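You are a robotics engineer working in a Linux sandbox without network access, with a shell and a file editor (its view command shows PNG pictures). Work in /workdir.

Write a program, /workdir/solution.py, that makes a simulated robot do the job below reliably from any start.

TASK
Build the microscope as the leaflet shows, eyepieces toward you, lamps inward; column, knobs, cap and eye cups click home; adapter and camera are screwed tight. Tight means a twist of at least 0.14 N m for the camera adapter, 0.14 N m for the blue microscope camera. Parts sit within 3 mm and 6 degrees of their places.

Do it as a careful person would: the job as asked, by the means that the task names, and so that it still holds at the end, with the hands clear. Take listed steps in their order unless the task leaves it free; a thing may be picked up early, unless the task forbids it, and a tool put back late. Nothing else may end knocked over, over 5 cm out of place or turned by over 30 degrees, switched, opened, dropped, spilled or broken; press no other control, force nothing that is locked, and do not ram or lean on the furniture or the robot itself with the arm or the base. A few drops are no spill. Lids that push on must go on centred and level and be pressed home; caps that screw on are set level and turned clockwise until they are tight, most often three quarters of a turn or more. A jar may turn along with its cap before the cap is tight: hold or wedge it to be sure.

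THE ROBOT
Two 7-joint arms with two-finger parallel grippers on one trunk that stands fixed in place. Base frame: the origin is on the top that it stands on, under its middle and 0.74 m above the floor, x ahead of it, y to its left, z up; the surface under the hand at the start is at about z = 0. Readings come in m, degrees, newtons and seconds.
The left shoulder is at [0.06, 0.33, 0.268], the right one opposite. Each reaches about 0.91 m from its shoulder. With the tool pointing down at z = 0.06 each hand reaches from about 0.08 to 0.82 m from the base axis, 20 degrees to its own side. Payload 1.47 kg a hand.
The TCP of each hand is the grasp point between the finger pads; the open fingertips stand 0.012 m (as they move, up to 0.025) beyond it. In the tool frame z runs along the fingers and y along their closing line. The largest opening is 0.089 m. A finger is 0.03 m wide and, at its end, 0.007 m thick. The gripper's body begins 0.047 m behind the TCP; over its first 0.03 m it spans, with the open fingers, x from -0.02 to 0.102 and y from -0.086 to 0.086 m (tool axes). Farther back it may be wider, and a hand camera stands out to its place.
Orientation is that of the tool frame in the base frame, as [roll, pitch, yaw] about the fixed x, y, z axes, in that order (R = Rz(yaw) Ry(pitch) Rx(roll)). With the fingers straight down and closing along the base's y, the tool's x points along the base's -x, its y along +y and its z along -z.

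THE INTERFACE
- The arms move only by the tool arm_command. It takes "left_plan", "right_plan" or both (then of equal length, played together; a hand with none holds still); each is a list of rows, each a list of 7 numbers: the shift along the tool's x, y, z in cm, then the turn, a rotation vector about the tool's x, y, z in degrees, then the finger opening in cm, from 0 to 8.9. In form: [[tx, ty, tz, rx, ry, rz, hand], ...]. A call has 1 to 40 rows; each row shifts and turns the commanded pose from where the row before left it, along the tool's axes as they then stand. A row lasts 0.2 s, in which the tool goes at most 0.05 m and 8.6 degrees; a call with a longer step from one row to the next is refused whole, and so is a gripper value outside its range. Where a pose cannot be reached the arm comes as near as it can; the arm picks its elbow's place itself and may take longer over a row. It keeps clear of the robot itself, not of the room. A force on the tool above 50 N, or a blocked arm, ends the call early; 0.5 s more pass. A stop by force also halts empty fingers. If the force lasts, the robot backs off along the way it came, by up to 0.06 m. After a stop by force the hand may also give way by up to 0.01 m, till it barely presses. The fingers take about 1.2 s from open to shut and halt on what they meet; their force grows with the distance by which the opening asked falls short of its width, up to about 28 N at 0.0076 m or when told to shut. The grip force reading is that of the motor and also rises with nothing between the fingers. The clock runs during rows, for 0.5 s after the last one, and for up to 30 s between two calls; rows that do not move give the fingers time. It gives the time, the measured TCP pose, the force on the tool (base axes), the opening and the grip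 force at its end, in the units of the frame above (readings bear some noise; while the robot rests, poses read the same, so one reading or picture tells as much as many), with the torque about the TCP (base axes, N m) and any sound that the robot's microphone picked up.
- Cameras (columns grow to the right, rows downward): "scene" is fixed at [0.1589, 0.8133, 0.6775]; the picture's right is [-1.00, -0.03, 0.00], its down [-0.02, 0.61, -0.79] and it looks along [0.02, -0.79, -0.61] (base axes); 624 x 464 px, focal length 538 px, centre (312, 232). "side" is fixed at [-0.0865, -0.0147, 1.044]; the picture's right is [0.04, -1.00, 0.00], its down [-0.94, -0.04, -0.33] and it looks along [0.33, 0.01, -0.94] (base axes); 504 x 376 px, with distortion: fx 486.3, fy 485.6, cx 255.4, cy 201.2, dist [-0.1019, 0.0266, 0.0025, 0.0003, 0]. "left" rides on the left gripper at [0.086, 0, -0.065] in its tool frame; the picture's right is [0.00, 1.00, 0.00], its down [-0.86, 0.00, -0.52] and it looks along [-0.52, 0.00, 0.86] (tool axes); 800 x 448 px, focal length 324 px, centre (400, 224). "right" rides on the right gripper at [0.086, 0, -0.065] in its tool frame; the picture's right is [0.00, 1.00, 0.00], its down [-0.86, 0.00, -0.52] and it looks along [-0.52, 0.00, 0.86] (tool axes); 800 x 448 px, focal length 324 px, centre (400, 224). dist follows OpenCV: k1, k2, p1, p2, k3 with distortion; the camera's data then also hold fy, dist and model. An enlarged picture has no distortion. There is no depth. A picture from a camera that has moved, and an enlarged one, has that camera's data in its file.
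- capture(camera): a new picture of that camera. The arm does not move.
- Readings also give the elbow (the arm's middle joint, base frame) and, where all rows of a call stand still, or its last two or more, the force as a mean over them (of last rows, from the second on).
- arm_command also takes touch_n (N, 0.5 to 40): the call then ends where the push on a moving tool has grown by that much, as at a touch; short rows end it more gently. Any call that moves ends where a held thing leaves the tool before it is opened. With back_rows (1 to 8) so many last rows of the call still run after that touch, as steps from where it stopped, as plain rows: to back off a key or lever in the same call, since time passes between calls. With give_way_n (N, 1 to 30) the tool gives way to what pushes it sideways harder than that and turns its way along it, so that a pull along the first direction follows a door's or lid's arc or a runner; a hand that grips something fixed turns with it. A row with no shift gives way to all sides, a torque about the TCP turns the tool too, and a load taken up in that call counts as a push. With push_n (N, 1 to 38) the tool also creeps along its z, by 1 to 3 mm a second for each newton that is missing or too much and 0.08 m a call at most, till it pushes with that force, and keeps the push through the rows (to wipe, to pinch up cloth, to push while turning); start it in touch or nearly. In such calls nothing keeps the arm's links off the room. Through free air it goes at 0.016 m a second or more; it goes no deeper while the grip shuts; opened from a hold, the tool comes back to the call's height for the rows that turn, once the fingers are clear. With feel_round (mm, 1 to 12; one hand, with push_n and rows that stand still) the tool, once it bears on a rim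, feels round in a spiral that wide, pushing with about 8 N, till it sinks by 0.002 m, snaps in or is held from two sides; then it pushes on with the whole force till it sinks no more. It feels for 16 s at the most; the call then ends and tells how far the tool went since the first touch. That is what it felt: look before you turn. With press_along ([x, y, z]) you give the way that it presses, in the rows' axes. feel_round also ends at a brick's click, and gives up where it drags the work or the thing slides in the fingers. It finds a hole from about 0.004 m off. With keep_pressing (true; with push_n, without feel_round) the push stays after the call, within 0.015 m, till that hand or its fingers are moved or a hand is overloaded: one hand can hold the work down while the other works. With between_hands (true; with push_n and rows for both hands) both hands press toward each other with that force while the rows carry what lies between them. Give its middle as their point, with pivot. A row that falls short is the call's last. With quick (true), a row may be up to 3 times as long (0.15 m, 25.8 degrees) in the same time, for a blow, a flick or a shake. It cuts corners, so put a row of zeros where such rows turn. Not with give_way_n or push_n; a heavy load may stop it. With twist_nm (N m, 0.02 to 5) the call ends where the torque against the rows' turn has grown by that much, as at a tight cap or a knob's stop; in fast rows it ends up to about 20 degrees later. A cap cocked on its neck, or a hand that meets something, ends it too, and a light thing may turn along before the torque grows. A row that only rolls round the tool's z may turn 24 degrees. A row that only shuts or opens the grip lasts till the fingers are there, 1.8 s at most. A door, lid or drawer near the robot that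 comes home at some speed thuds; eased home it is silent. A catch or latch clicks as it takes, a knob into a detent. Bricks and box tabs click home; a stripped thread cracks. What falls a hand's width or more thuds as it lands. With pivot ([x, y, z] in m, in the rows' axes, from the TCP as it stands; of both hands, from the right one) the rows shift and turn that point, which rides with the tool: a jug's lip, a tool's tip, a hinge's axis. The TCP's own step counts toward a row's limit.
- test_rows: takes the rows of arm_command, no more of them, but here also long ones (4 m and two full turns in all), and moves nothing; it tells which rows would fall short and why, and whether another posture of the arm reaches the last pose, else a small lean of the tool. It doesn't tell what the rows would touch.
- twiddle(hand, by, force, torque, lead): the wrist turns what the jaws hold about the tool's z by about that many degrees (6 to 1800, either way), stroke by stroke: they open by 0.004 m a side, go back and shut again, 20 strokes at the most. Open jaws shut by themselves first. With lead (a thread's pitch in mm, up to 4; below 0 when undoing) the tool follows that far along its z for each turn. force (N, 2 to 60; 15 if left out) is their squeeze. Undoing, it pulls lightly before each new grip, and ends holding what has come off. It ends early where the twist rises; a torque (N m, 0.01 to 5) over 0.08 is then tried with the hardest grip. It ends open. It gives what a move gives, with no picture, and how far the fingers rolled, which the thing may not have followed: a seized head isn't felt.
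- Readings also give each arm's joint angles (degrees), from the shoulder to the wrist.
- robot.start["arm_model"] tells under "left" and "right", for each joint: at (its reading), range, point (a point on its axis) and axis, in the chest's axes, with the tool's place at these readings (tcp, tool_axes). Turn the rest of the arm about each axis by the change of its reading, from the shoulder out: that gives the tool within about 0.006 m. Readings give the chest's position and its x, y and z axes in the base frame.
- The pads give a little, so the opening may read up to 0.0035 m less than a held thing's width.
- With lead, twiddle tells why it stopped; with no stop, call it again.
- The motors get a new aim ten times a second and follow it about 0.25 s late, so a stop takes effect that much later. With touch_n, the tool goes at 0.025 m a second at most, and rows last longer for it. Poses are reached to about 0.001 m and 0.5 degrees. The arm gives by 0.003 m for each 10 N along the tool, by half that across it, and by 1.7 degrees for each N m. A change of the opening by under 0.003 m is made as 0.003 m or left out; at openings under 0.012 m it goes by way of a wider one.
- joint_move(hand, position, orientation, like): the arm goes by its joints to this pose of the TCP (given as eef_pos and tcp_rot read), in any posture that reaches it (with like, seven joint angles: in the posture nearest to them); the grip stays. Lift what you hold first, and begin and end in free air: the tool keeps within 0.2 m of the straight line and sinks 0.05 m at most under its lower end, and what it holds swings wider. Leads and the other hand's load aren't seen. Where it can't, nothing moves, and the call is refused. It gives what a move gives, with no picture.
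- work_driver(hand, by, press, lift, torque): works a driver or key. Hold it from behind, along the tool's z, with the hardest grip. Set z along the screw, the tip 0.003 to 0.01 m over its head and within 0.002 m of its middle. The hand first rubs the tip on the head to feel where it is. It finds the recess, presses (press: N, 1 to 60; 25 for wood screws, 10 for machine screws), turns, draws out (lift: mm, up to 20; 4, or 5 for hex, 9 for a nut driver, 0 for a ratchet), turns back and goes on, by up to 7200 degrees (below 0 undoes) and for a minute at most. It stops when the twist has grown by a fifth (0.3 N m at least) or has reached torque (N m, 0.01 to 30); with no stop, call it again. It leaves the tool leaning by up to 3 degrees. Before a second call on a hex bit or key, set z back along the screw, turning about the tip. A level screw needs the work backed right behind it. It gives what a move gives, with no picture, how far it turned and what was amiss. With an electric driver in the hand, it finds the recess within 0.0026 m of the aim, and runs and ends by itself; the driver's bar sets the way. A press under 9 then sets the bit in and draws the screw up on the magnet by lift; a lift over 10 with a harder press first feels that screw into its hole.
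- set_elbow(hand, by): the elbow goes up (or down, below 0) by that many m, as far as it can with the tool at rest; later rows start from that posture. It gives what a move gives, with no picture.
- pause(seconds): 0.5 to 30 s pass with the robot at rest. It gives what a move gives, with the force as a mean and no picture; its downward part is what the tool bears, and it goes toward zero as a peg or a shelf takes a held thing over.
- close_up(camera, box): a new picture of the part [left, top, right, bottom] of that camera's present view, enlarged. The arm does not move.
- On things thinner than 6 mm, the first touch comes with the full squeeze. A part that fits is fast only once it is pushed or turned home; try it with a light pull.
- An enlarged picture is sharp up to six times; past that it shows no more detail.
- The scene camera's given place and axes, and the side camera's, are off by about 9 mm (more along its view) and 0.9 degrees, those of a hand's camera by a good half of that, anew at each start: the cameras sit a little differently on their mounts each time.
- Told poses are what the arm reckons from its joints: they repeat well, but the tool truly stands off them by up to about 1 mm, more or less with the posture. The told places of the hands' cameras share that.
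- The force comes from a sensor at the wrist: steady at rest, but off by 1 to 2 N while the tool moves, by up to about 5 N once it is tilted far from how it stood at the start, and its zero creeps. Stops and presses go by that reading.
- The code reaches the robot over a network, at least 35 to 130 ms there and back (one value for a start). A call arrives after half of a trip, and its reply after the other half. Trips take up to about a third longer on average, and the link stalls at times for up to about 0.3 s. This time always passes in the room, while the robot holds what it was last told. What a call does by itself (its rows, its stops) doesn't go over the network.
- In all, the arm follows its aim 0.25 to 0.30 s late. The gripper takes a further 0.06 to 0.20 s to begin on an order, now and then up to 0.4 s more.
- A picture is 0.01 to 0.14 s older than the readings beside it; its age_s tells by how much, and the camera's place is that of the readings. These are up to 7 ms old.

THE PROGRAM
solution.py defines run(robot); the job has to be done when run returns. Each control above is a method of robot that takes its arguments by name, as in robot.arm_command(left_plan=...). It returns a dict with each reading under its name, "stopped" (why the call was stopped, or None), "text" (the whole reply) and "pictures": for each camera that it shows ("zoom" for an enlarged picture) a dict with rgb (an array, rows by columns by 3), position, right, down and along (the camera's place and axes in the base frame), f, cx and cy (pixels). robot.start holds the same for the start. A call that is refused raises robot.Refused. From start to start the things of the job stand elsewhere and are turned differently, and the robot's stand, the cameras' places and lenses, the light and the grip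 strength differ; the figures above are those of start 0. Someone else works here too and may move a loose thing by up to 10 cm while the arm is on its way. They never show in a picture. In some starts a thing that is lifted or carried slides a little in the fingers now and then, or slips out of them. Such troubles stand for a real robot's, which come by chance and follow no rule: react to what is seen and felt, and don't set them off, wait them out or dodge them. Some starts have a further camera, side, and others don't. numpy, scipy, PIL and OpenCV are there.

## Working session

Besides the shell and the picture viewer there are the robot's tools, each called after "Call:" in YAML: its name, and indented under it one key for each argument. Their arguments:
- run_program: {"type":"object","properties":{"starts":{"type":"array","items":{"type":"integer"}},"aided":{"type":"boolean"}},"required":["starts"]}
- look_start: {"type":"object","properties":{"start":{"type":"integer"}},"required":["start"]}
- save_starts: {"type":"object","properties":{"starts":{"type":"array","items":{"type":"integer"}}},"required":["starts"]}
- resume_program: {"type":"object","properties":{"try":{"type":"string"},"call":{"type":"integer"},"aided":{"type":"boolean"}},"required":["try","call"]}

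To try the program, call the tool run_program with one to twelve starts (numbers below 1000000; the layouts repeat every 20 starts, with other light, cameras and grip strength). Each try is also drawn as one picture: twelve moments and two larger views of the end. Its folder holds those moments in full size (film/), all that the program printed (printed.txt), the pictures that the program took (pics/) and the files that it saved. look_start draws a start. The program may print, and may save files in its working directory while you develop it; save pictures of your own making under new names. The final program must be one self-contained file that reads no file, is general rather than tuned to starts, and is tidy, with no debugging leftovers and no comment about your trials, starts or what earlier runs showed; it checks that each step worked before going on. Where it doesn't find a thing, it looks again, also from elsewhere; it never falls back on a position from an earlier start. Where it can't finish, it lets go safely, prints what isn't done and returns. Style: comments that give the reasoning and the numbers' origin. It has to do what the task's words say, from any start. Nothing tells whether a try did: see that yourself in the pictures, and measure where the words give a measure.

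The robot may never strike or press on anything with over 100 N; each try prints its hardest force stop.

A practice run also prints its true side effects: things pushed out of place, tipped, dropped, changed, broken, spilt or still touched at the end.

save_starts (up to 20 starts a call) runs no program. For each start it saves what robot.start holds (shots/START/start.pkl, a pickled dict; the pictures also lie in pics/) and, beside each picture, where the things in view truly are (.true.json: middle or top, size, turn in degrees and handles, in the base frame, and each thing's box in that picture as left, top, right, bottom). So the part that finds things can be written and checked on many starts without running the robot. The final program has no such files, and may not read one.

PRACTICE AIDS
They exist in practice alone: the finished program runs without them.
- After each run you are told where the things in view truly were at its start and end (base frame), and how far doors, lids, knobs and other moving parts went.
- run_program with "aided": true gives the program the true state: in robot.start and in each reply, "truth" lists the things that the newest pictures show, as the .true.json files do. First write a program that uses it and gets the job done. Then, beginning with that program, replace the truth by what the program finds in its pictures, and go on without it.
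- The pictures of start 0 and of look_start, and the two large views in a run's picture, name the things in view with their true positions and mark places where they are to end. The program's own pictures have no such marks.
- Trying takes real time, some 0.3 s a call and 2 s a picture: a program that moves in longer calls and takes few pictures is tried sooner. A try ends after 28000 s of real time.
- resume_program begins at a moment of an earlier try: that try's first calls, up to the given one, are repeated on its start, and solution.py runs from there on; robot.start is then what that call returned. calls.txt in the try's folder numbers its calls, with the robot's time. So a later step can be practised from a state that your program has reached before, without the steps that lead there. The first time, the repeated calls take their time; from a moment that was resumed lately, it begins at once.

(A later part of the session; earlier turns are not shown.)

```bash
cd /workdir; cat src/p4*.py
```

```text
# ----------------------------------------------------------------------------------------
# The arms.
# ----------------------------------------------------------------------------------------

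MAST = shift(-10, 0, 100) @ turn(y=-12)   # it rises from a post between the arms


class Kinematics:
    """One arm's chain, from the robot's own arm model. It serves to choose postures: left to
    itself the arm lets its elbow drift outward, and nothing keeps that off the walls."""

    def __init__(self, model, chest):
        self.zero = np.array(model["at"], float)
        self.range = np.array(model["range"], float)
        self.points = apply(chest, 1000 * np.array(model["point"]))
        axes = np.array(model["axis"], float) @ chest[:3, :3].T
        self.axes = axes / norm(axes)[:, None]
        tool = shift(*(1000 * np.array(model["tcp"])))
        tool[:3, :3] = Rotation.from_matrix(np.array(model["tool_axes"]).T).as_matrix()
        self.tool = chest @ tool
        self.shoulder = self.points[0]
        self.side = np.sign(self.shoulder[1])
        self.neighbour = np.full((1, 3), np.inf)   # the other arm's bones, as it is parked

    def forward(self, joints):
        """The tool's pose, and a point and the direction of each joint's axis."""
        pose, points, axes = np.eye(4), [], []
        for point, axis, angle in zip(self.points, self.axes, joints - self.zero):
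            points.append(apply(pose, point))
            axes.append(pose[:3, :3] @ axis)
            step = turn(*(axis * angle))
            step[:3, 3] = point - step[:3, :3] @ point
            pose = pose @ step
        return pose @ self.tool, np.array(points), np.array(axes)

    def solve(self, goal, seed):
        """Joint angles for this pose, with the upper arm's roll kept as in seed; or None."""
        joints, free = np.array(seed, float), [0, 1, 3, 4, 5, 6]
        for _ in range(40):
            pose, points, axes = self.forward(joints)
            # A radian counts like 200 mm, about the hand's length.
            error = np.r_[goal[:3, 3] - pose[:3, 3], 200 * np.radians(untwist(goal @ inv(pose))[3:])]
            if norm(error) < 0.2:
                joints = np.where(self.range[:, 0] < -170, wrap(joints), joints)
                inside = (joints > self.range[:, 0] + 1) & (joints < self.range[:, 1] - 1)
                return joints if inside.all() else None
            rates = np.vstack([np.cross(axes, pose[:3, 3] - points).T, 200 * axes.T])[:, free]
            step = np.degrees(np.linalg.solve(rates.T @ rates + 25 * np.eye(6), rates.T @ error))
            joints[free] += step * min(1, 25 / np.abs(step).max())
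        return None

    def bones(self, joints):
        """Points along the middle of the arm, from its foot to the hand's palm and toward its camera."""
        pose, points, _ = self.forward(joints)
        corners = [self.shoulder * (1, 1, 0), *points[[1, 3, 5, 6]], *apply(pose, [(0, 0, -60), (45, 0, -75)])]
        return np.vstack([np.linspace(a, b, 8) for a, b in zip(corners, corners[1:])])

    def stroke(self, joints):
        """How far the last joint can still turn the tool clockwise."""
        return self.range[6, 1] - joints[6] * np.sign(self.axes[6] @ self.tool[:3, 2])

    def overreach(self, joints):
        """How far the arm goes beyond the room that it has: toward the mast between the arms, or
        toward the wall close by on the right. The forearm sticks out 100 mm along the elbow's axis."""
        _, points, axes = self.forward(joints)
        to_mast = 125 - norm(apply(inv(MAST), self.bones(joints))[:, :2]).min()
        to_wall = self.shoulder[1] - points[3, 1] + 100 * (abs(axes[3, 1]) - 1)
        return max(to_mast, to_wall if self.side < 0 else to_mast)

    def stances(self, first, last):
        """Yields the postures on the way of a swing, 4 degrees apart, and how far along each is. The TCP goes
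        where evenly turned joints take it, but the robot may hold the tool's tilt between those at the ends."""
        ups = np.array([self.forward(end)[0][2, :3] for end in (first, last)])   # in the tool's axes
        for share in np.linspace(0, 1, int(np.abs(last - first).max() / 4) + 3):
            joints = first + share * (last - first)
            yield share, joints
            pose = self.forward(joints)[0]
            tipped = np.degrees(np.cross((1 - share, share) @ ups, pose[2, :3]))
            levelled = self.solve(pose @ turn(*tipped), joints) if norm(tipped) > 2 else None
            if levelled is not None:
                yield share, levelled

    def strain(self, joints):
        """How ill a posture suits: joints near their ends, links (some 130 mm thick) near the
        other arm or the room, or an upper arm that leans far back, from where swings are refused."""
        room = np.minimum(joints - self.range[:, 0], self.range[:, 1] - joints)
        too_near = [220 - norm(self.bones(joints)[:, None] - self.neighbour).min(),
                    200 - norm(self.forward(joints)[1][3, :2]), 3 * (self.overreach(joints) + 5)]
        return (4 * np.sum(np.clip(1 - room / 25, 0, None) ** 2) + np.sum((np.clip(too_near, 0, None) / 15) ** 2)
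                + (joints[2] / 60) ** 2 + (min(0, joints[1] + 55) / 8) ** 2)

    def posture(self, goals):
        """The best posture that reaches all of these poses one after the other:
        (its strain, the joint angles at each), or None."""
        reach = goals[0][:2, 3] - self.shoulder[:2]
        bearing = np.degrees(np.arctan2(reach[1], reach[0])) * self.axes[0, 2]
        best = None
        for roll in (0, -20, 20, -40, 40):
            joints = np.array([bearing - roll, -10, roll, 130, 0, 55, 0.0])
            pose, _, axes = self.forward(joints)
            joints[6] = wrap(heading(goals[0]) - heading(pose)) * np.sign(axes[6, 2])
            found = []
            for goal in goals:
                joints = self.solve(goal, joints)
                if joints is None or joints[5] < 5 or self.overreach(joints) > 0:   # the wrist stays bent the usual way
                    break
                found.append(joints)
            else:
                if np.abs(np.diff(found + found[-1:], axis=0)).max() < 90:
                    strain = max(self.strain(joints) for joints in found)
                    if best is None or strain < best[0]:
                        best = strain, found
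        return best


class Link:
    """The robot, its latest readings, and all that it has heard."""

    def __init__(self, robot):
        self.robot, self.readings, self.sounds = robot, dict(robot.start), []

    def call(self, control, **arguments):
        try:
            reply = getattr(self.robot, control)(**arguments)
        except self.robot.Refused as refusal:
            raise Failure(f"{control} was refused: {refusal}") from None
        self.readings.update(reply)
        self.sounds += re.findall("snap|pop|thud", str(reply.get("heard")))
        return reply


class Hand:
    def __init__(self, link, name):
        self.link, self.name = link, name
        chest = shift(*(1000 * np.array(link.readings["chest position"])))
        chest[:3, :3] = np.array(link.readings["chest axes"]).T
        self.chain = Kinematics(link.readings["arm_model"][name], chest)
        picture = link.readings["pictures"][name]
        self.focal, self.half = picture["f"], np.array([picture["cx"], picture["cy"]])
        self.opening = WIDE_OPEN     # what the fingers were last told
        self.mount = MOUNT           # its camera in the tool frame, till that is measured
        self.zoom = 1.0              # the true focal length over the told one, likewise
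        self.offsets = [np.zeros(3)]   # by how much its readings stood off its camera's
        self.part, self.grasp = None, None   # what it holds, and how it took that
        self.hold = None             # that part's pose in the tool frame
        self.slipped = False         # whether that part may be gone
        self.steadying = False       # whether it has hold of the column
        self.idle = None             # the force that it read before it took hold there
        self.way_out = []            # the poses that lead back out of a narrow place
        self.white = None            # the table's colour in its camera

    def reading(self, key):
        return np.array(self.link.readings[f"{self.name}_{key}"], float)

    @property
    def pose(self):
        pose = shift(*(1000 * self.reading("eef_pos") - np.median(self.offsets[-9:], axis=0)))
        pose[:3, :3] = Rotation.from_euler("xyz", self.reading("tcp_rot"), degrees=True).as_matrix()
        return pose

    @property
    def width(self):
        return 1000 * float(self.reading("gripper_width"))

    @property
    def joints(self):
        return self.reading("joint angles")

    @property
    def force(self):
        return self.reading("contact_force")

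    def rows(self, steps):
        return [[*map(float, np.r_[step[:3] / 10, step[3:]]), self.opening / 10] for step in np.array(steps, float)]

    def outcome(self, reply):
        """Why a move was stopped, if it was."""
        stopped = reply["stopped"]
        if self.part and stopped and "left the tool" in stopped:
            self.slipped = True
            raise Failure("it slipped in the fingers")
        return stopped

    def send(self, steps, **options):
        """Plays steps (six numbers each, in the tool's axes). Gives why they were stopped, if they were."""
        rows = self.rows(steps)
        for first in range(0, len(rows), 40):
            stopped = self.outcome(self.link.call("arm_command", **{f"{self.name}_plan": rows[first:first + 40]}, **options))
            if stopped:
                return stopped
        return None

    def nudge(self, way, lengths, **options):
        """Goes along a way given in the base frame, by rows of these lengths."""
        along = self.pose[:3, :3].T @ way
        return self.send([np.r_[along * length, 0, 0, 0] for length in [*lengths, 0, 0]], **options)

    def rest(self, rows=3, **options):
        return self.send(np.zeros((rows, 6)), **options)

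    def pushing(self, way, force):
        """The options that keep up a push along a way given in the base frame."""
        return {"push_n": float(force), "press_along": (self.pose[:3, :3].T @ way).tolist()}

    def move(self, *goals, stride=30.0, **options):
        """Goes along straight lines through these poses. The steps count from the measured
        pose, so the arm's steady lag behind its aim drops out."""
        steps, pose = [], self.pose
        for goal in goals:
            way = untwist(inv(pose) @ goal)
            count = int(max(norm(way[:3]) / stride, norm(way[3:5]) / 6, norm(way[3:]) / 8)) + 1
            along = [pose @ twist(way * i / count) for i in range(count + 1)]
            steps += [untwist(inv(a) @ b) for a, b in zip(along, along[1:])]
            pose = goal
        return self.send(steps + [np.zeros(6)] * 2, **options)

    def reach(self, *goals, **options):
        """A move through free air that has to arrive."""
        for path in (goals, goals[-1:]):   # one that begins under load falls short by what the arm gave
            stopped = self.move(*path, **options)
            miss = untwist(inv(goals[-1]) @ self.pose)
            if not stopped and norm(miss[:3]) < 8 and norm(miss[3:]) < 4:
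                return
            if stopped and "left the tool" not in stopped:   # that is told, too, of empty fingers that come off rubber
                break
        raise Failure(f"the {self.name} hand fell {norm(miss[:3]):.0f} mm short")

    def creep(self, goal, way, calls=5):
        """Comes along a way to a pose close by. The joints stick a little, so a move ends up to
        1 mm off; each of these calls takes up most of what the last one has missed."""
        for left in range(calls, 0, -1):
            miss = goal[:3, 3] - self.pose[:3, 3]
            ahead = miss @ way * way
            if self.nudge(ahead / left + 0.7 * (miss - ahead), [0.5, 0.5], touch_n=4):
                return

    def bear(self, load, idle, give):
        """Leans on something that it has hold of with this force, where that gives by so many mm a newton."""
        for _ in range(8):
            missing = load - (idle - self.force)
            if norm(missing) < 0.3 / give + 0.3:   # the joints stick, and then slip by about 0.5 mm
                return
            self.nudge(missing / norm(missing), [min(1.5, 0.8 * give * norm(missing))])

    def withdraw(self):
        """Goes back out into free air; warily while it holds something, which may have stuck."""
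        if self.steadying:
            self.bear(np.zeros(3), self.idle, 0.22)
            self.grip(self.width + 20)
            self.steadying = False
        while self.way_out:
            self.reach(self.way_out[0], **({"stride": 4, "touch_n": 15} if self.part else {}))
            del self.way_out[0]

    def swing(self, goal, joints):
        """Goes to a pose by the joints. Gives False if the robot refuses that."""
        angles = Rotation.from_matrix(goal[:3, :3]).as_euler("xyz", degrees=True)
        try:
            reply = self.link.call("joint_move", hand=self.name, position=(goal[:3, 3] / 1000).tolist(),
                                   orientation=angles.tolist(), like=joints.tolist())
        except Failure:
            return False
        if self.outcome(reply):
            raise Failure(f"the {self.name} arm was stopped on its way ({reply['stopped']})")
        return True

    def grip(self, opening):
        self.opening = float(np.clip(opening, 0, WIDE_OPEN))
        return self.rest(1)

    def look(self, points=None):
        """A picture; where points are given, one enlarged to the part that holds them."""
        if points is None:
            picture = self.link.call("capture", camera=self.name)["pictures"][self.name]
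        else:
            seen = apply(inv(self.pose @ self.mount), points)
            pixels = np.clip(seen[:, :2] / np.maximum(seen[:, 2:], 1) * self.focal, -self.half, self.half)
            low, high = pixels.min(0), pixels.max(0)
            half = self.half * np.clip(((high - low) / self.half).max() / 2 + 0.05, 1 / 6, 1)   # sharp up to 6 times
            middle = self.half + np.clip((low + high) / 2, half - self.half, self.half - half)
            box = [int(round(side)) for side in (*(middle - half), *(middle + half))]
            picture = self.link.call("close_up", camera=self.name, box=box)["pictures"]["zoom"]
        shot = Shot(picture, self)
        if points is None:
            self.white = shot.brightest()
        shot.white = self.white
        self.offsets.append(1000 * self.reading("eef_pos") - shot.tool[:3, 3])
        return shot
```

```bash
cd /workdir; cat src/p5*.py src/p6*.py
```

```text
# ----------------------------------------------------------------------------------------
# Pictures. A thing is measured by laying its model's edges on those in the picture.
# ----------------------------------------------------------------------------------------


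class View:
    """What a hand's camera has before it, with the tool at some pose."""

    def __init__(self, hand, tool):
        self.hand, self.width, self.tool = hand, hand.width, tool
        self.in_front = [(fingers(self.width), tool)]
        if hand.part:
            self.in_front.append((hand.part.kind.model, tool @ hand.hold))
        self.told_focal, self.centre, self.size = hand.focal, hand.half, 2 * hand.half

    @property
    def focal(self):
        return self.told_focal * self.hand.zoom

    @property
    def camera(self):
        return self.tool @ self.hand.mount

    def pixels(self, points):
        """Where points given in the camera's frame appear."""
        return points[..., :2] / np.maximum(points[..., 2:], 1) * self.focal + self.centre

    def outline(self, model, pose, others=(), spacing=1.5):
        """The edge points of the model that should show, with their directions. The pose
        is in the camera's frame; others are (model, pose) pairs that may hide them."""
        points, ways = model.outline(inv(pose)[:3, 3], spacing)
        pixels = self.pixels(apply(pose, points))
        seen = ((pixels > 4) & (pixels < self.size - 5)).all(-1)
        in_front = [body for body in self.in_front if model.solids and body[0] is not model]
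        for other, place in [*others, *in_front]:
            back = inv(place) @ self.camera
            seen[seen] = ~other.hides(back[:3, 3], apply(back @ pose, points[seen]), -0.7)
        return points[seen], ways[seen]


class Shot(View):
    """A picture from a hand's camera, and how the hand stood when it was taken."""

    def __init__(self, picture, hand):
        super().__init__(hand, tool_behind(picture))
        self.told_focal = picture["f"]
        self.centre = np.array([picture["cx"], picture["cy"]]) - 0.5
        # In logarithms an edge is as strong in shadow as in light; the 20 quiets the grain in black.
        self.image = cv2.GaussianBlur(np.log(picture["rgb"].astype(np.float32) + 20), (0, 0), 0.8)
        self.size = np.array(self.image.shape[1::-1])
        self.white = None

    def brightest(self):
        """The table fills much of any wide picture, and so tells what white is in this light."""
        light = self.image.mean(2)
        low, high = np.percentile(light, (75, 95))
        return self.image[(light >= low) & (light <= high)].mean(0)

    def tones(self):
        """For each tone, the pixels that have it. The trays are blue and have no tone."""
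        red, green, blue = cv2.split(self.image - self.white)
        neutral = np.abs(blue - red) < 0.3
        return {DARK: neutral & (green < -0.7), PALE: neutral & (green > -0.8), SHINY: neutral,
                BLUE: blue - green > 0.36, GOLD: red - blue > 0.3}

    def clear(self):
        """The pixels that neither the fingers nor what they hold cover."""
        mask = np.ones(self.size[::-1], np.uint8)
        for model, pose in self.in_front:
            for shape in model.solids:
                pixels = self.pixels(apply(inv(self.camera) @ pose @ shape.at, shape.skin(8)))
                cv2.fillConvexPoly(mask, cv2.convexHull(np.round(pixels).astype(np.int32)), 0)
        return mask

    def normals(self, pose, points, ways):
        along = self.pixels(apply(pose, points + 0.1 * ways)) - self.pixels(apply(pose, points))
        return along[:, ::-1] * (-1, 1) / (norm(along)[:, None] + 1e-12)

    def edges_near(self, pixels, normals, reach):
        """Looks across each expected edge, up to reach pixels each way. Gives how far off the
        likeliest edge lies, and its strength, which is zero where there is none."""
        reach = max(2, int(reach))
        offsets = np.arange(-reach - 2, reach + 3)
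        profile = 0
        for slide in (-3, -1.5, 0, 1.5, 3):   # a mean along the edge, against the grain
            spots = (pixels + slide * normals[:, ::-1] * (1, -1))[:, None] + offsets[:, None] * normals[:, None]
            profile += cv2.remap(self.image, spots.astype(np.float32), None, cv2.INTER_LINEAR,
                                 borderMode=cv2.BORDER_REPLICATE) / 5
        slope = norm(profile[:, 2:] - profile[:, :-2])
        before, here, after, offsets = slope[:, :-2], slope[:, 1:-1], slope[:, 2:], offsets[2:-2]
        peaks = (here >= before) & (here >= after) & (here > 0.07)   # grain stays under 0.07
        merit = peaks * np.minimum(here, 0.5) * np.exp(-(offsets / reach) ** 2)
        best = np.arange(len(pixels)), merit.argmax(1)
        fine = 0.5 * (before - after)[best] / np.minimum((before - 2 * here + after)[best], -1e-6)
        return offsets[best[1]] + np.clip(fine, -0.5, 0.5), peaks[best] * np.minimum(here[best] / 0.4, 1)


def fit(views, spread, reaches, expected=0):
    """Finds the numbers that lay models' edges on those of pictures.

    Each view is (shot, model, place, others); place(numbers) is the model's pose in the
    camera's frame. The numbers are expected within spread of zero, and the edges within each
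    of the reaches (mm) in turn. Gives the numbers and the share of the edge points that were met.
    Where many fewer show than were expected, the rest count as missed: hiding them is no fit."""
    spread = np.array(spread, float)
    numbers, met = np.zeros(len(spread)), []
    for reach in reaches:
        matches, met = [], []
        for shot, model, place, others in views:
            pose = place(numbers)
            points, ways = shot.outline(model, pose, others)
            if len(points) > 5:
                seen = apply(pose, points)
                scale = shot.focal / np.median(seen[:, 2])   # pixels to a mm
                pixels, normals = shot.pixels(seen), shot.normals(pose, points, ways)
                offsets, strength = shot.edges_near(pixels, normals, reach * scale)
                matches.append((shot, place, points, pixels + offsets[:, None] * normals, normals / scale, strength))
                met.append((strength > 0) & (np.abs(offsets) < max(0.4 * scale, 1)))
        if not matches:
            return numbers, 0.0

        def misses(trial):
            return np.concatenate([((shot.pixels(apply(place(trial), points)) - found) * normals).sum(1)
                                   for shot, place, points, found, normals, _ in matches])

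        # Points on one edge err alike, so a view counts as some 20 readings, each good to 0.15 mm.
        trust = np.concatenate([match[-1] * min(1, 20 / (match[-1].sum() + 1)) for match in matches]) / 0.15 ** 2
        miss = misses(numbers)
        rates = np.array([misses(numbers + 0.01 * unit) - miss for unit in np.eye(len(spread))]).T / 0.01
        step = np.zeros(len(spread))
        for _ in range(12):
            weighted = rates.T * trust / (1 + ((miss + rates @ step) / (reach / 4)) ** 2)
            step = -np.linalg.solve(weighted @ rates + np.diag(spread ** -2), weighted @ miss + numbers / spread ** 2)
        numbers = numbers + step
    met = np.concatenate(met)
    return numbers, met.sum() / max(len(met), 0.85 * expected)


def refine(model, pose, shots, frame, spread, others=(), reaches=(3, 2, 1, 0.5, 0.5), expected=0):
    """A thing's pose by these shots, and the share of its edges that were met. The spread is
    six numbers: how far it may be shifted along the frame's axes, and turned about them."""
    def moved(numbers):
        return frame @ twist(numbers) @ inv(frame) @ pose

    views = [(shot, model, lambda numbers, back=inv(shot.camera): back @ moved(numbers), others) for shot in shots]
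    numbers, met = fit(views, spread, reaches, expected)
    return moved(numbers), met


def finger_edges(opening):
    """Each finger's outline as the camera sees it: its back, its tip, and its pad's end and far side."""
    tip, pad = fingertip(opening), opening / 2
    strokes = [((15.55, pad + 7.05, tip - 3), (15.55, pad + 7.05, tip - 16)),
               ((14.95, pad + 2, tip - 0.6), (14.95, pad + 6, tip - 0.6)),
               ((-12, pad, tip), (12, pad, tip)),
               ((-15.25, pad, tip - 5), (-15.25, pad, tip - 32))]
    return Model(*[Stroke(*np.multiply(ends, (1, side, 1))) for ends in strokes for side in (1, -1)])


def finger_views(shots, back):
    """Views of the fingers for a fit. back(numbers) is the tool's pose in the camera's frame."""
    return [(shot, finger_edges(shot.width), back, ()) for shot in shots]


def rough_mount(shots):
    """Where the camera truly sits in the tool frame, by the fingers in these shots. It may be
    a centimetre off its told place, so the fit starts from many guesses."""
    def fitted(guess):
        views = finger_views(shots, lambda numbers: inv(guess @ twist(numbers)))
        numbers, met = fit(views, (5, 5, 8, 0.2, 0.2, 0.2), (5, 3, 2, 1, 1))
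        return guess @ twist(numbers), met

    guesses = [MOUNT @ shift(*offset) for offset in itertools.product((-5, 0, 5), (-5, 0, 5), (-8, 0, 8))]
    return max(map(fitted, guesses), key=lambda found: found[1])[0]


def fine_mount(finger_shots, base_shots, base):
    """The same more closely: the fingers tell the camera's place, and the base, seen from all round and
    from near and far, tells which way it looks and its zoom. Gives the share of the edges met as well."""
    mount = rough_mount(finger_shots)

    def back(numbers):
        return np.diag([1 + numbers[6], 1 + numbers[6], 1, 1]) @ inv(mount @ twist(numbers[:6]))

    base_views = [(shot, BASE.model, lambda numbers, at=inv(shot.tool) @ base: back(numbers) @ at @ twist(numbers[7:]), ())
                  for shot in base_shots]
    numbers, met = fit(finger_views(finger_shots, back) + base_views,
                       (2, 2, 2, 1, 1, 1, 0.01, 5, 5, 0.5, 0.1, 0.1, 2), (4, 3, 2, 1, 0.5, 0.5))
    return mount @ twist(numbers[:6]), 1 + numbers[6], met


class Overview:
    """Several wide shots laid over each other as level slices through the room. An edge stands
    out only in the slice at its true height, which tells tall things from flat ones and from print."""
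    CELL, BORDER = 1.5, 115   # the border, in cells, is as wide as the largest thing reaches

    def __init__(self, shots):
        self.shots, self.slices = shots, {}
        eyes = np.array([shot.camera[:2, 3] for shot in shots])
        self.low = eyes.min(0) - 200   # what lies farther from under the camera is seen too slanted
        self.size = tuple(int(side / self.CELL) for side in np.ptp(eyes, axis=0) + 400)
        self.clear = [shot.clear() for shot in shots]

    def slice(self, z, tone=None):
        """How much of a tone there is at height z, or else the edges there. Each is a vector at
        twice its angle, so that either side may be the darker one, and of length 1 if it's clear."""
        if (z, tone) not in self.slices:
            total, count = 0, 0.3
            grid = shift(*self.low, z) @ np.diag([self.CELL, self.CELL, 1, 1])
            for shot, clear in zip(self.shots, self.clear):
                lens = np.c_[shot.focal * np.eye(3, 2), np.r_[shot.centre, 1]]
                warp = lens @ (inv(shot.camera) @ grid)[:3, [0, 1, 3]]
                image, seen = (cv2.warpPerspective(layer.astype(np.float32), warp, self.size,
                                                   flags=cv2.INTER_LINEAR | cv2.WARP_INVERSE_MAP)
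                               for layer in (shot.image if tone is None else shot.tones[tone], clear))
                seen = cv2.erode(seen, np.ones((5, 5)))
                if tone is None:
                    dx, dy = (cv2.Sobel(image, -1, *order, scale=1 / 8) for order in ((1, 0), (0, 1)))
                    image = np.array([(dy * dy - dx * dx).sum(2), -2 * (dx * dy).sum(2)])
                    image /= (dx * dx + dy * dy).sum(2) + 0.05 ** 2
                total, count = total + image * seen, count + seen
            self.slices[z, tone] = np.pad((total / count).reshape(-1, *self.size[::-1]), [(0, 0)] + [(self.BORDER,) * 2] * 2)
        return self.slices[z, tone]

    def guesses(self, model, rest, repeat):
        """Yields (score, the share of its top that has the right tone, pose) for a thing that
        rests like this on the level, the likeliest first."""
        above = apply(inv(rest), (0, 0, 1e4))
        edges, ways = model.outline(above, 2.0)
        edges, ways = apply(rest, edges), ways @ rest[:3, :3].T
        edges = [(point, way) for point, way in zip(edges, ways) if abs(way[2]) < 0.9]
        edges, faces = edges[::len(edges) // 120 + 1], []
        for shape in model.solids:
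            points = apply(shape.at, shape.skin(3))
            points = points[~model.hides(above, points + 1.5 * above / norm(above), -1)]
            if shape.tone is not None:   # small shapes get more than their share: they tell the way round
                faces += [(point, shape.tone) for point in apply(rest, points[::int(len(points) ** 0.5) + 1])]
        reach = max(norm(point[:2]) for point, _ in edges)
        count = int(np.ceil(repeat / min(np.degrees(5 / reach), 15))) or 1   # its rim moves 5 mm at most
        best, turns, toned = np.zeros((3, *self.size[::-1]), np.float32)
        for yaw in np.arange(count) * repeat / count:
            spin, (shape, colour) = turn(z=yaw), np.zeros((2, *best.shape), np.float32)

            def add(total, point, tone, weights):
                x, y = np.round(apply(spin, point)[:2] / self.CELL).astype(int) + self.BORDER
                # Slices lie 8 mm apart: then shots from 130 mm apart agree within a cell.
                for layer, weight in zip(self.slice(8 * round(point[2] / 8), tone), weights):
                    cv2.scaleAdd(layer[y:y + self.size[1], x:x + self.size[0]], weight, total, total)

            for point, way in edges:
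                angle = 2 * (np.arctan2(way[1], way[0]) + np.radians(yaw))
                add(shape, point, None, np.array([np.cos(angle), np.sin(angle)]) / len(edges))
            for point, tone in faces:
                add(colour, point, tone, [1 / len(faces)])
            better = shape * colour > best
            best[better], turns[better], toned[better] = (shape * colour)[better], yaw, colour[better]
        peaks = np.argwhere((best == cv2.dilate(best, np.ones((9, 9)))) & (best > 0.05))
        for row, column in peaks[np.argsort(-best[tuple(peaks.T)])]:
            place = self.low + self.CELL * np.array([column, row])
            yield best[row, column], toned[row, column], shift(*place) @ turn(z=turns[row, column]) @ rest

    def matches(self, kind, others, count, levels):
        """Yields (the share of edges met, that of the right tone, pose) for where a thing may stand,
        or may have fallen on one of these levels."""
        model, skin = kind.model, kind.model.skin(5)

        def likeliest(rest, number):
            guesses = self.guesses(model, rest, kind.repeat if abs(rest[2, 2]) > 0.999 else 360)
            return list(itertools.islice((g for g in guesses if clearance(apply(g[2], skin), others) > -4), number))

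        def refined(pose, *more):   # a few edges that peep out from behind other things are no match
            in_full = sum(len(shot.outline(model, inv(shot.camera) @ pose)[0]) for shot in self.shots)
            return refine(model, pose, self.shots, shift(*apply(pose, model.middle)), *more, in_full * 0.7 * bool(levels))

        for _, toned, pose in likeliest(shift(z=kind.stand), 6 + 2 * count):
            hiding = others + [(kind.holder, pose)] if kind.holder else others
            pose, met = refined(pose, (3, 3, 1.5, 0.01, 0.01, 5), hiding, (4, 2, 1.5))
            pose[2, 3] = kind.stand   # its height is known better than it's seen from so far
            yield met, toned, pose
        fallen = [guess for level in levels for rest in kind.rests(level) for guess in likeliest(rest, 2)]
        for _, toned, pose in sorted(fallen, key=lambda guess: -guess[0])[:25]:
            pose, met = refined(pose, (4, 4, 4, 12, 12, 12), others, (6, 4, 3, 2, 1.5, 1))
            points = apply(pose, skin)
            if abs(points[:, 2].min() - 2) < 5 or abs(clearance(points - 3 * UP, others) + 3) < 4:   # it doesn't float
                yield 0.9 * met, toned, pose   # with six numbers free, a fit meets more by chance

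    def find(self, kind, others, count=1, levels=(), doubted=lambda pose: False):
        """The poses of up to so many things of this kind, apart from the others. True matches score
        0.5 or more, and chance ones mostly under 0.4; less is made of one in a doubted pose."""
        skin, found = kind.model.skin(5), []
        matches = [(met * (0.6 if doubted(pose) else 1), toned, pose)
                   for met, toned, pose in self.matches(kind, others, count, levels)]
        for met, toned, pose in sorted(matches, key=lambda match: -match[0] * min(match[1], 0.8)):
            apart = clearance(apply(pose, skin), [(kind.model, other) for other in found]) > -2
            if apart and met * min(toned / 0.6, 1) > 0.42:
                found.append(pose)
        return found[:count]
```

```bash
cd /workdir; cat src/p7*.py
```

```text
# ----------------------------------------------------------------------------------------
# The bench: what stands where, as far as it has been seen, and moves that keep clear of it.
# ----------------------------------------------------------------------------------------

TABLE = (Model(Box(1400, 2000, (-50, 0))), np.eye(4))
POST = (Model(Box((-120, 80), 110, (0, 120)), Round(25, (0, 700), at=MAST)), np.eye(4))
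ARM_FOOT = Model(Round(75, (0, 330)))
UNSEEN = (Model(Box((150, 440), 1400, (0, 190))), np.eye(4))   # no part stands higher than the column
LEAFLET = Model(Box((0, 100), 1400, (0, 300), at=turn(y=30)))  # it leans back, 200 mm behind the stage

# High and to the side, where an idle hand leaves the whole bench to the other one.
PARKED = {"left": shift(300, 620, 350) @ facing_down(50), "right": shift(430, -360, 400) @ facing_down(0)}
# Shots straight down from over these spots cover what both hands can reach, each place twice.
SWEEP = np.array([(340, 400), (270, 310), (340, 220), (270, 120), (330, 0), (270, -90), (340, -180), (270, -270)])


def spots_round(pose):
    return np.clip(pose[:2, 3] + np.array([(40, -70), (-40, 0), (40, 70)]), (230, -300), (400, 450))


LEVEL = (3, 3, 0.01, 0.01, 0.01, 2)   # the spread of a thing that can only have slid on the table
# Shares of a thing's edges that are met in a close-up. Chance meets about a quarter where the thing's
# place is known; among the many places and poses of a search it may meet over half.
LIKELY, CERTAIN = 0.4, 0.62
GLIMPSE = 25   # fewer edge points than these tell nothing


class Thing:
    def __init__(self, kind):
        self.kind = kind
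        self.pose = None      # None while it's lost or in a hand
        self.missed = []      # the poses in which it was lost, or looked for in vain
        self.laid = None      # where it was laid out
        self.source = None    # where it is to be put back, if it can't be fitted
        self.seat = None      # the seat that it has been left in, well or badly
        self.parent = None    # what it has been built on
        self.turned = turn()  # how it is to be turned in its seat
        self.chances = 0      # how often it may yet miss that, before it's put back

    @property
    def up(self):
        """The way by which a hand comes to it and leaves it."""
        return self.pose[:3, 2] if self.seat else UP

    @property
    def fallen(self):
        return not self.seat and (lean(self.pose) > 10 or abs(self.pose[2, 3] - self.kind.stand) > 10)

    @property
    def pinches(self):
        return self.kind.pinches(tuple(self.pose[2, :3].round(2)))

    def lose(self, last):
        self.pose, self.seat = None, None
        self.missed.append(last)

    def in_holder(self, pose):
        return bool(self.kind.holder) and norm((pose - self.laid)[:2, 3]) < 8

    def unlikely(self, pose):
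        """Whether a close look has missed it in this pose, or it couldn't stay up like that."""
        model, pose = self.kind.model, self.kind.righted(pose)
        if self.missed and not self.kind.stands and lean(pose) < 25 and not self.in_holder(pose):
            return True
        return any(model.distance(apply(inv(other) @ pose, model.skin(5))).max() < 4 and abs(lean(other) - lean(pose)) < 45
                   for other in self.missed)


class Bench:
    def __init__(self, robot):
        self.link = Link(robot)
        self.hands = [Hand(self.link, name) for name in PARKED]
        self.things = [Thing(kind) for kind in KIT]
        self.base = self.things[0]
        self.fixtures = [UNSEEN, POST] + [(ARM_FOOT, shift(*hand.chain.shoulder[:2])) for hand in self.hands]
        for hand in self.hands:
            other = self.other(hand)
            hand.chain.neighbour = other.chain.bones(other.chain.posture([PARKED[other.name]])[1][0])

    def other(self, hand):
        return self.hands[hand is self.hands[0]]

    def bodies(self, but=None):
        return self.fixtures + [(thing.kind.model, thing.pose) for thing in self.things
                                if thing.pose is not None and thing is not but]

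    def place(self, thing, pose):
        """Notes where a thing is now. What is built on it has gone along."""
        for child in self.things:
            if child.parent is thing:
                self.place(child, pose @ inv(thing.pose) @ child.pose)
        thing.pose = pose

    # --- Moving about ---

    def bulk(self, hand):
        """Points all over the hand and what it holds, in the tool frame."""
        load = [apply(hand.hold, hand.part.kind.model.skin(10))] if hand.part else []
        return np.vstack([fingers(hand.width).skin(12), palm(hand.width).skin(20), *load])

    def obstacles(self, hand):
        other = self.other(hand)
        return self.bodies() + [TABLE, (palm(other.width), other.pose), (fingers(other.width), other.pose)]

    def room_at(self, hand, pose, beside=()):
        return clearance(apply(pose, self.bulk(hand)), [*self.obstacles(hand), *beside], 40)

    def routes(self, hand, goal, joints, margin):
        """Yields free ways to a pose, the shortest first: (how far to rise, swings, how far to sink)."""
        chain, other, bulk, start = hand.chain, self.other(hand), self.bulk(hand), hand.pose
        bodies, bones = self.obstacles(hand), other.chain.bones(other.joints)
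        apart = min(140 + margin, *[norm(chain.bones(end)[:, None] - bones).min() - 10 for end in (hand.joints, joints)])
        beyond = max(3, chain.overreach(hand.joints) + 1)

        def free(first, last):
            ends = [chain.forward(angles)[0][:3, 3] for angles in (first, last)]
            for share, angles in chain.stances(first, last):
                pose = chain.forward(angles)[0]
                # The robot refuses a swing that strays 200 mm from the straight line or sinks 50 mm.
                if (norm(pose[:3, 3] - ends[0] - share * (ends[1] - ends[0])) > 160
                        or pose[2, 3] < min(ends[0][2], ends[1][2]) - 35
                        or norm(chain.bones(angles)[:, None] - bones).min() < apart or chain.overreach(angles) > beyond
                        or clearance(apply(pose, bulk), bodies, margin) < margin):
                    return False
            return True

        def stops_over(pose, seed):
            stops = {rise: chain.solve(shift(z=rise) @ pose, seed) for rise in range(0, 360, 40)}
            return {rise: angles for rise, angles in stops.items() if angles is not None and free(angles, angles)}

        def effort(route):
            rise, bow, sink = route
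            return rise + sink + 40 * (rise > 0) + 40 * (sink > 0) + (80 + sum(bow) if bow else 0)

        firsts, lasts = stops_over(start, hand.joints), stops_over(goal, joints)
        bows = (None, (0, 0), (0, 80), (100, 40), (0, 160))   # a stop halfway, so far ahead and up
        for rise, bow, sink in sorted(itertools.product(firsts, bows, lasts), key=effort):
            swings = [(shift(z=sink) @ goal, lasts[sink])]
            if bow:
                halfway = (firsts[rise] + lasts[sink]) / 2
                pose = chain.forward(halfway)[0]
                pose[:3, 3] = (start[:3, 3] + goal[:3, 3]) / 2 + (bow[0], 0, 0)
                pose[2, 3] = max(start[2, 3] + rise, goal[2, 3] + sink) + bow[1]
                swings.insert(0, (pose, chain.solve(pose, halfway)))
            stops = [firsts[rise]] + [angles for _, angles in swings]
            if stops[1] is not None and all(map(free, stops, stops[1:])):
                yield rise, swings, sink

    def travel(self, hand, goal, *onward):
        """Takes the hand to a pose, in a posture from which it can go on through the onward ones;
        by way of where it parks, if there's no other way."""
        def goes(*poses):
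            posture = hand.chain.posture(poses)
            if posture is None:
                raise Failure(f"the {hand.name} hand can't reach there")
            # The robot may refuse a route that looks free here. Then a longer one is tried, or a narrower.
            for margin, passed in ((22, 0), (22, 2), (22, 5), (8, 0), (8, 3)):
                routes = self.routes(hand, poses[0], posture[1][0], margin)
                for rise, swings, sink in itertools.islice(routes, passed, passed + 1):
                    if rise:
                        hand.reach(shift(z=rise) @ hand.pose)
                    if all(hand.swing(*swing) for swing in swings):
                        if sink:
                            hand.reach(poses[0])
                        return True
            return False

        hand.withdraw()
        if not (goes(goal, *onward) or goes(PARKED[hand.name]) and goes(goal, *onward)):
            raise Failure(f"no free way for the {hand.name} hand")

    def park(self, hand):
        if norm(hand.pose[:3, 3] - PARKED[hand.name][:3, 3]) > 10:
            self.travel(hand, PARKED[hand.name])

    # --- Finding things ---

    def sweep(self, spots, area=None):
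        """Shots straight down over these spots, from as low as the hand can pass there.
        They are wide, or else enlarged to the points of an area."""
        shots = []
        for x, y in spots:
            holding = [hand for hand in self.hands if hand.part]
            hand = holding[0] if holding else self.hands[int(y < 60)]
            hand.withdraw()
            self.park(self.other(hand))
            if not holding and hand.opening < WIDE_OPEN:   # shut fingers hide the middle of the picture
                hand.grip(WIDE_OPEN)
            for height, yaw in itertools.product((380, 440, 500), (90, 45, 0, -45)):
                pose = shift(x, y, height) @ facing_down(yaw * hand.chain.side - 90) @ inv(MOUNT)
                posture = hand.chain.posture([pose])
                if posture and posture[0] < 5 and self.room_at(hand, pose) > 30:
                    self.travel(hand, pose)
                    shots.append(hand.look(area))
                    break
        return shots

    def calibrate(self, hand, wide_shots):
        """Measures where the hand's camera sits, by these shots and more from three sides of the stage."""
        self.park(self.other(hand))
        of_base, of_fingers = [shot for shot in wide_shots if shot.hand is hand], []
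        for turned, opening in ((-110, 20), (0, 50), (110, WIDE_OPEN)):
            hand.grip(opening)
            self.travel(hand, shift(*apply(self.base.pose, (30, 0, 225))) @ facing_down(turned - 50 * hand.chain.side))
            of_base.append(hand.look(apply(self.base.pose, BASE.model.skin(20) * 0.7)))
            of_fingers.append(hand.look(apply(hand.pose, finger_edges(opening).outline(np.zeros(3), 5)[0] * 1.2)))
        hand.mount, hand.zoom, met = fine_mount(of_fingers, of_base, self.base.pose)
        if met < 0.5:
            raise Failure(f"the {hand.name} hand's camera couldn't be checked against its fingers")

    def survey(self):
        """Finds the base, checks both cameras on it, and then finds the whole kit."""
        for offset in (0, 40):
            shots = self.sweep(SWEEP + offset)
            for hand in self.hands:
                hand.mount = rough_mount([shot for shot in shots if shot.hand is hand])
            found = Overview(shots).find(BASE, [])
            if found:
                break
        else:
            raise Failure("the microscope's base isn't to be seen")
        self.base.pose = found[0]
        self.fixtures.append((LEAFLET, shift(self.base.pose[0, 3] + 200)))
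        for hand in self.hands[::-1]:
            self.calibrate(hand, shots)
        self.fixtures = [body for body in self.fixtures if body is not UNSEEN]
        self.measure(self.base, shots, self.base.pose, LEVEL)
        self.spot(self.things, shots)
        self.search(self.things, [SWEEP + 40, SWEEP - 40])
        for thing in self.things:
            thing.laid = thing.pose
            if thing.kind.holder:
                self.fixtures.append((thing.kind.holder, thing.pose))

    def spot(self, things, shots, levels=()):
        """Looks in these shots for those of the things that are lost: standing, or fallen on these levels."""
        lost = [thing for thing in things if thing.pose is None]
        view = Overview(shots) if shots else None
        for kind, alike in itertools.groupby(lost if view else (), lambda thing: thing.kind):
            alike = list(alike)
            others = [body for body in self.bodies() if body[0] is not kind.holder]
            for thing, pose in zip(alike, view.find(kind, others, len(alike), levels, alike[0].unlikely)):
                thing.pose = kind.righted(pose)

    def search(self, things, rounds, levels=()):
        """Looks from one set of spots after the other, till none of these things is lost."""
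        for spots in rounds:
            if any(thing.pose is None for thing in things):
                self.spot(things, self.sweep(spots), levels)
        lost = [thing.kind.name for thing in things if thing.pose is None]
        if lost:
            raise DeadEnd(f"not to be seen: {', '.join(lost)}")

    def look_round(self, thing, pose):
        """Looks closely at where a thing may have got to from this pose. Gives whether it's there."""
        near_base = norm(pose[:2, 3] - apply(self.base.pose, BASE.model.middle)[:2]) < 200
        shots = self.sweep(spots_round(pose), points_round((*pose[:2, 3], 0), 130))
        self.spot([thing], shots, [TRAY, BASE.stand] if near_base else [TRAY])
        return thing.pose is not None

    def find_again(self, thing):
        """Searches for a thing that isn't where it was: nearby first, and then everywhere."""
        if not self.look_round(thing, thing.missed[-1]):
            self.search([thing], [SWEEP, SWEEP + 40], [TRAY, BASE.stand])
            seen, thing.pose = thing.pose, None
            if not self.look_round(thing, seen):   # a wide picture hardly tells which way up it lies
                thing.pose = seen

    def in_view(self, thing, pose, view):
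        """The points on a thing's edges, 1.5 mm apart, that show in a view if it's in this pose."""
        return apply(pose, view.outline(thing.kind.model, inv(view.camera) @ pose, self.bodies(thing))[0])

    def best_fit(self, thing, start, shots, frame, spread):
        """A thing's pose near this one, and the share of its edges that are met there."""
        expected = sum(len(self.in_view(thing, start, shot)) for shot in shots)

        def fitted(pose):
            return refine(thing.kind.model, pose, shots, pose @ inv(start) @ frame, spread, self.bodies(thing),
                          expected=max(expected, GLIMPSE))

        # One fit draws it in from some 3 mm or 3 degrees off. Clips and head turn freely in their seats.
        guesses = [shift(*offset) @ start for offset in ((5, 0), (-5, 0), (0, 5), (0, -5))]
        if thing.kind in (CLIP, HEAD):
            guesses += [start @ turn(z=angle * sense) for angle in range(5, 40, 5) for sense in (1, -1)]
        best, met = fitted(start)
        for guess in [*guesses, None]:   # the best of them is taken further in the end
            if met < 0.85:
                pose, pose_met = fitted(best if guess is None else guess)
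                if pose_met > met + 0.05:
                    best, met = pose, pose_met
        return best, met

    def measure(self, thing, shots, frame, spread, least=LIKELY):
        """Measures a thing anew, near where it was. Gives False if it should show there and doesn't."""
        if sum(len(self.in_view(thing, thing.pose, shot)) for shot in shots) < GLIMPSE:
            return True
        pose, met = self.best_fit(thing, thing.pose, shots, frame, spread)
        if met > least:
            self.place(thing, pose)
        return met > least

    def viewpoint(self, hand, thing, pose, spot, beside):
        """This pose, or one beside it if the fingers or their load hide the thing's edges round this spot."""
        options = []
        for offset in ((0, 0, 0), (0, 50, 0), (0, -50, 0), (-50, 0, 0), (0, 80, 0), (0, -80, 0)):
            tool = shift(*(pose[:3, :3] @ offset)[:2]) @ pose
            posture = hand.chain.posture([tool, pose])
            if not any(offset) or posture and posture[0] < 8 and self.room_at(hand, tool, beside) > 15:
                options.append((np.sum(norm(self.in_view(thing, thing.pose, View(hand, tool)) - spot) < 60), tool))
        most = max(count for count, _ in options)
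        return next(tool for count, tool in options if count >= 0.75 * most)
```

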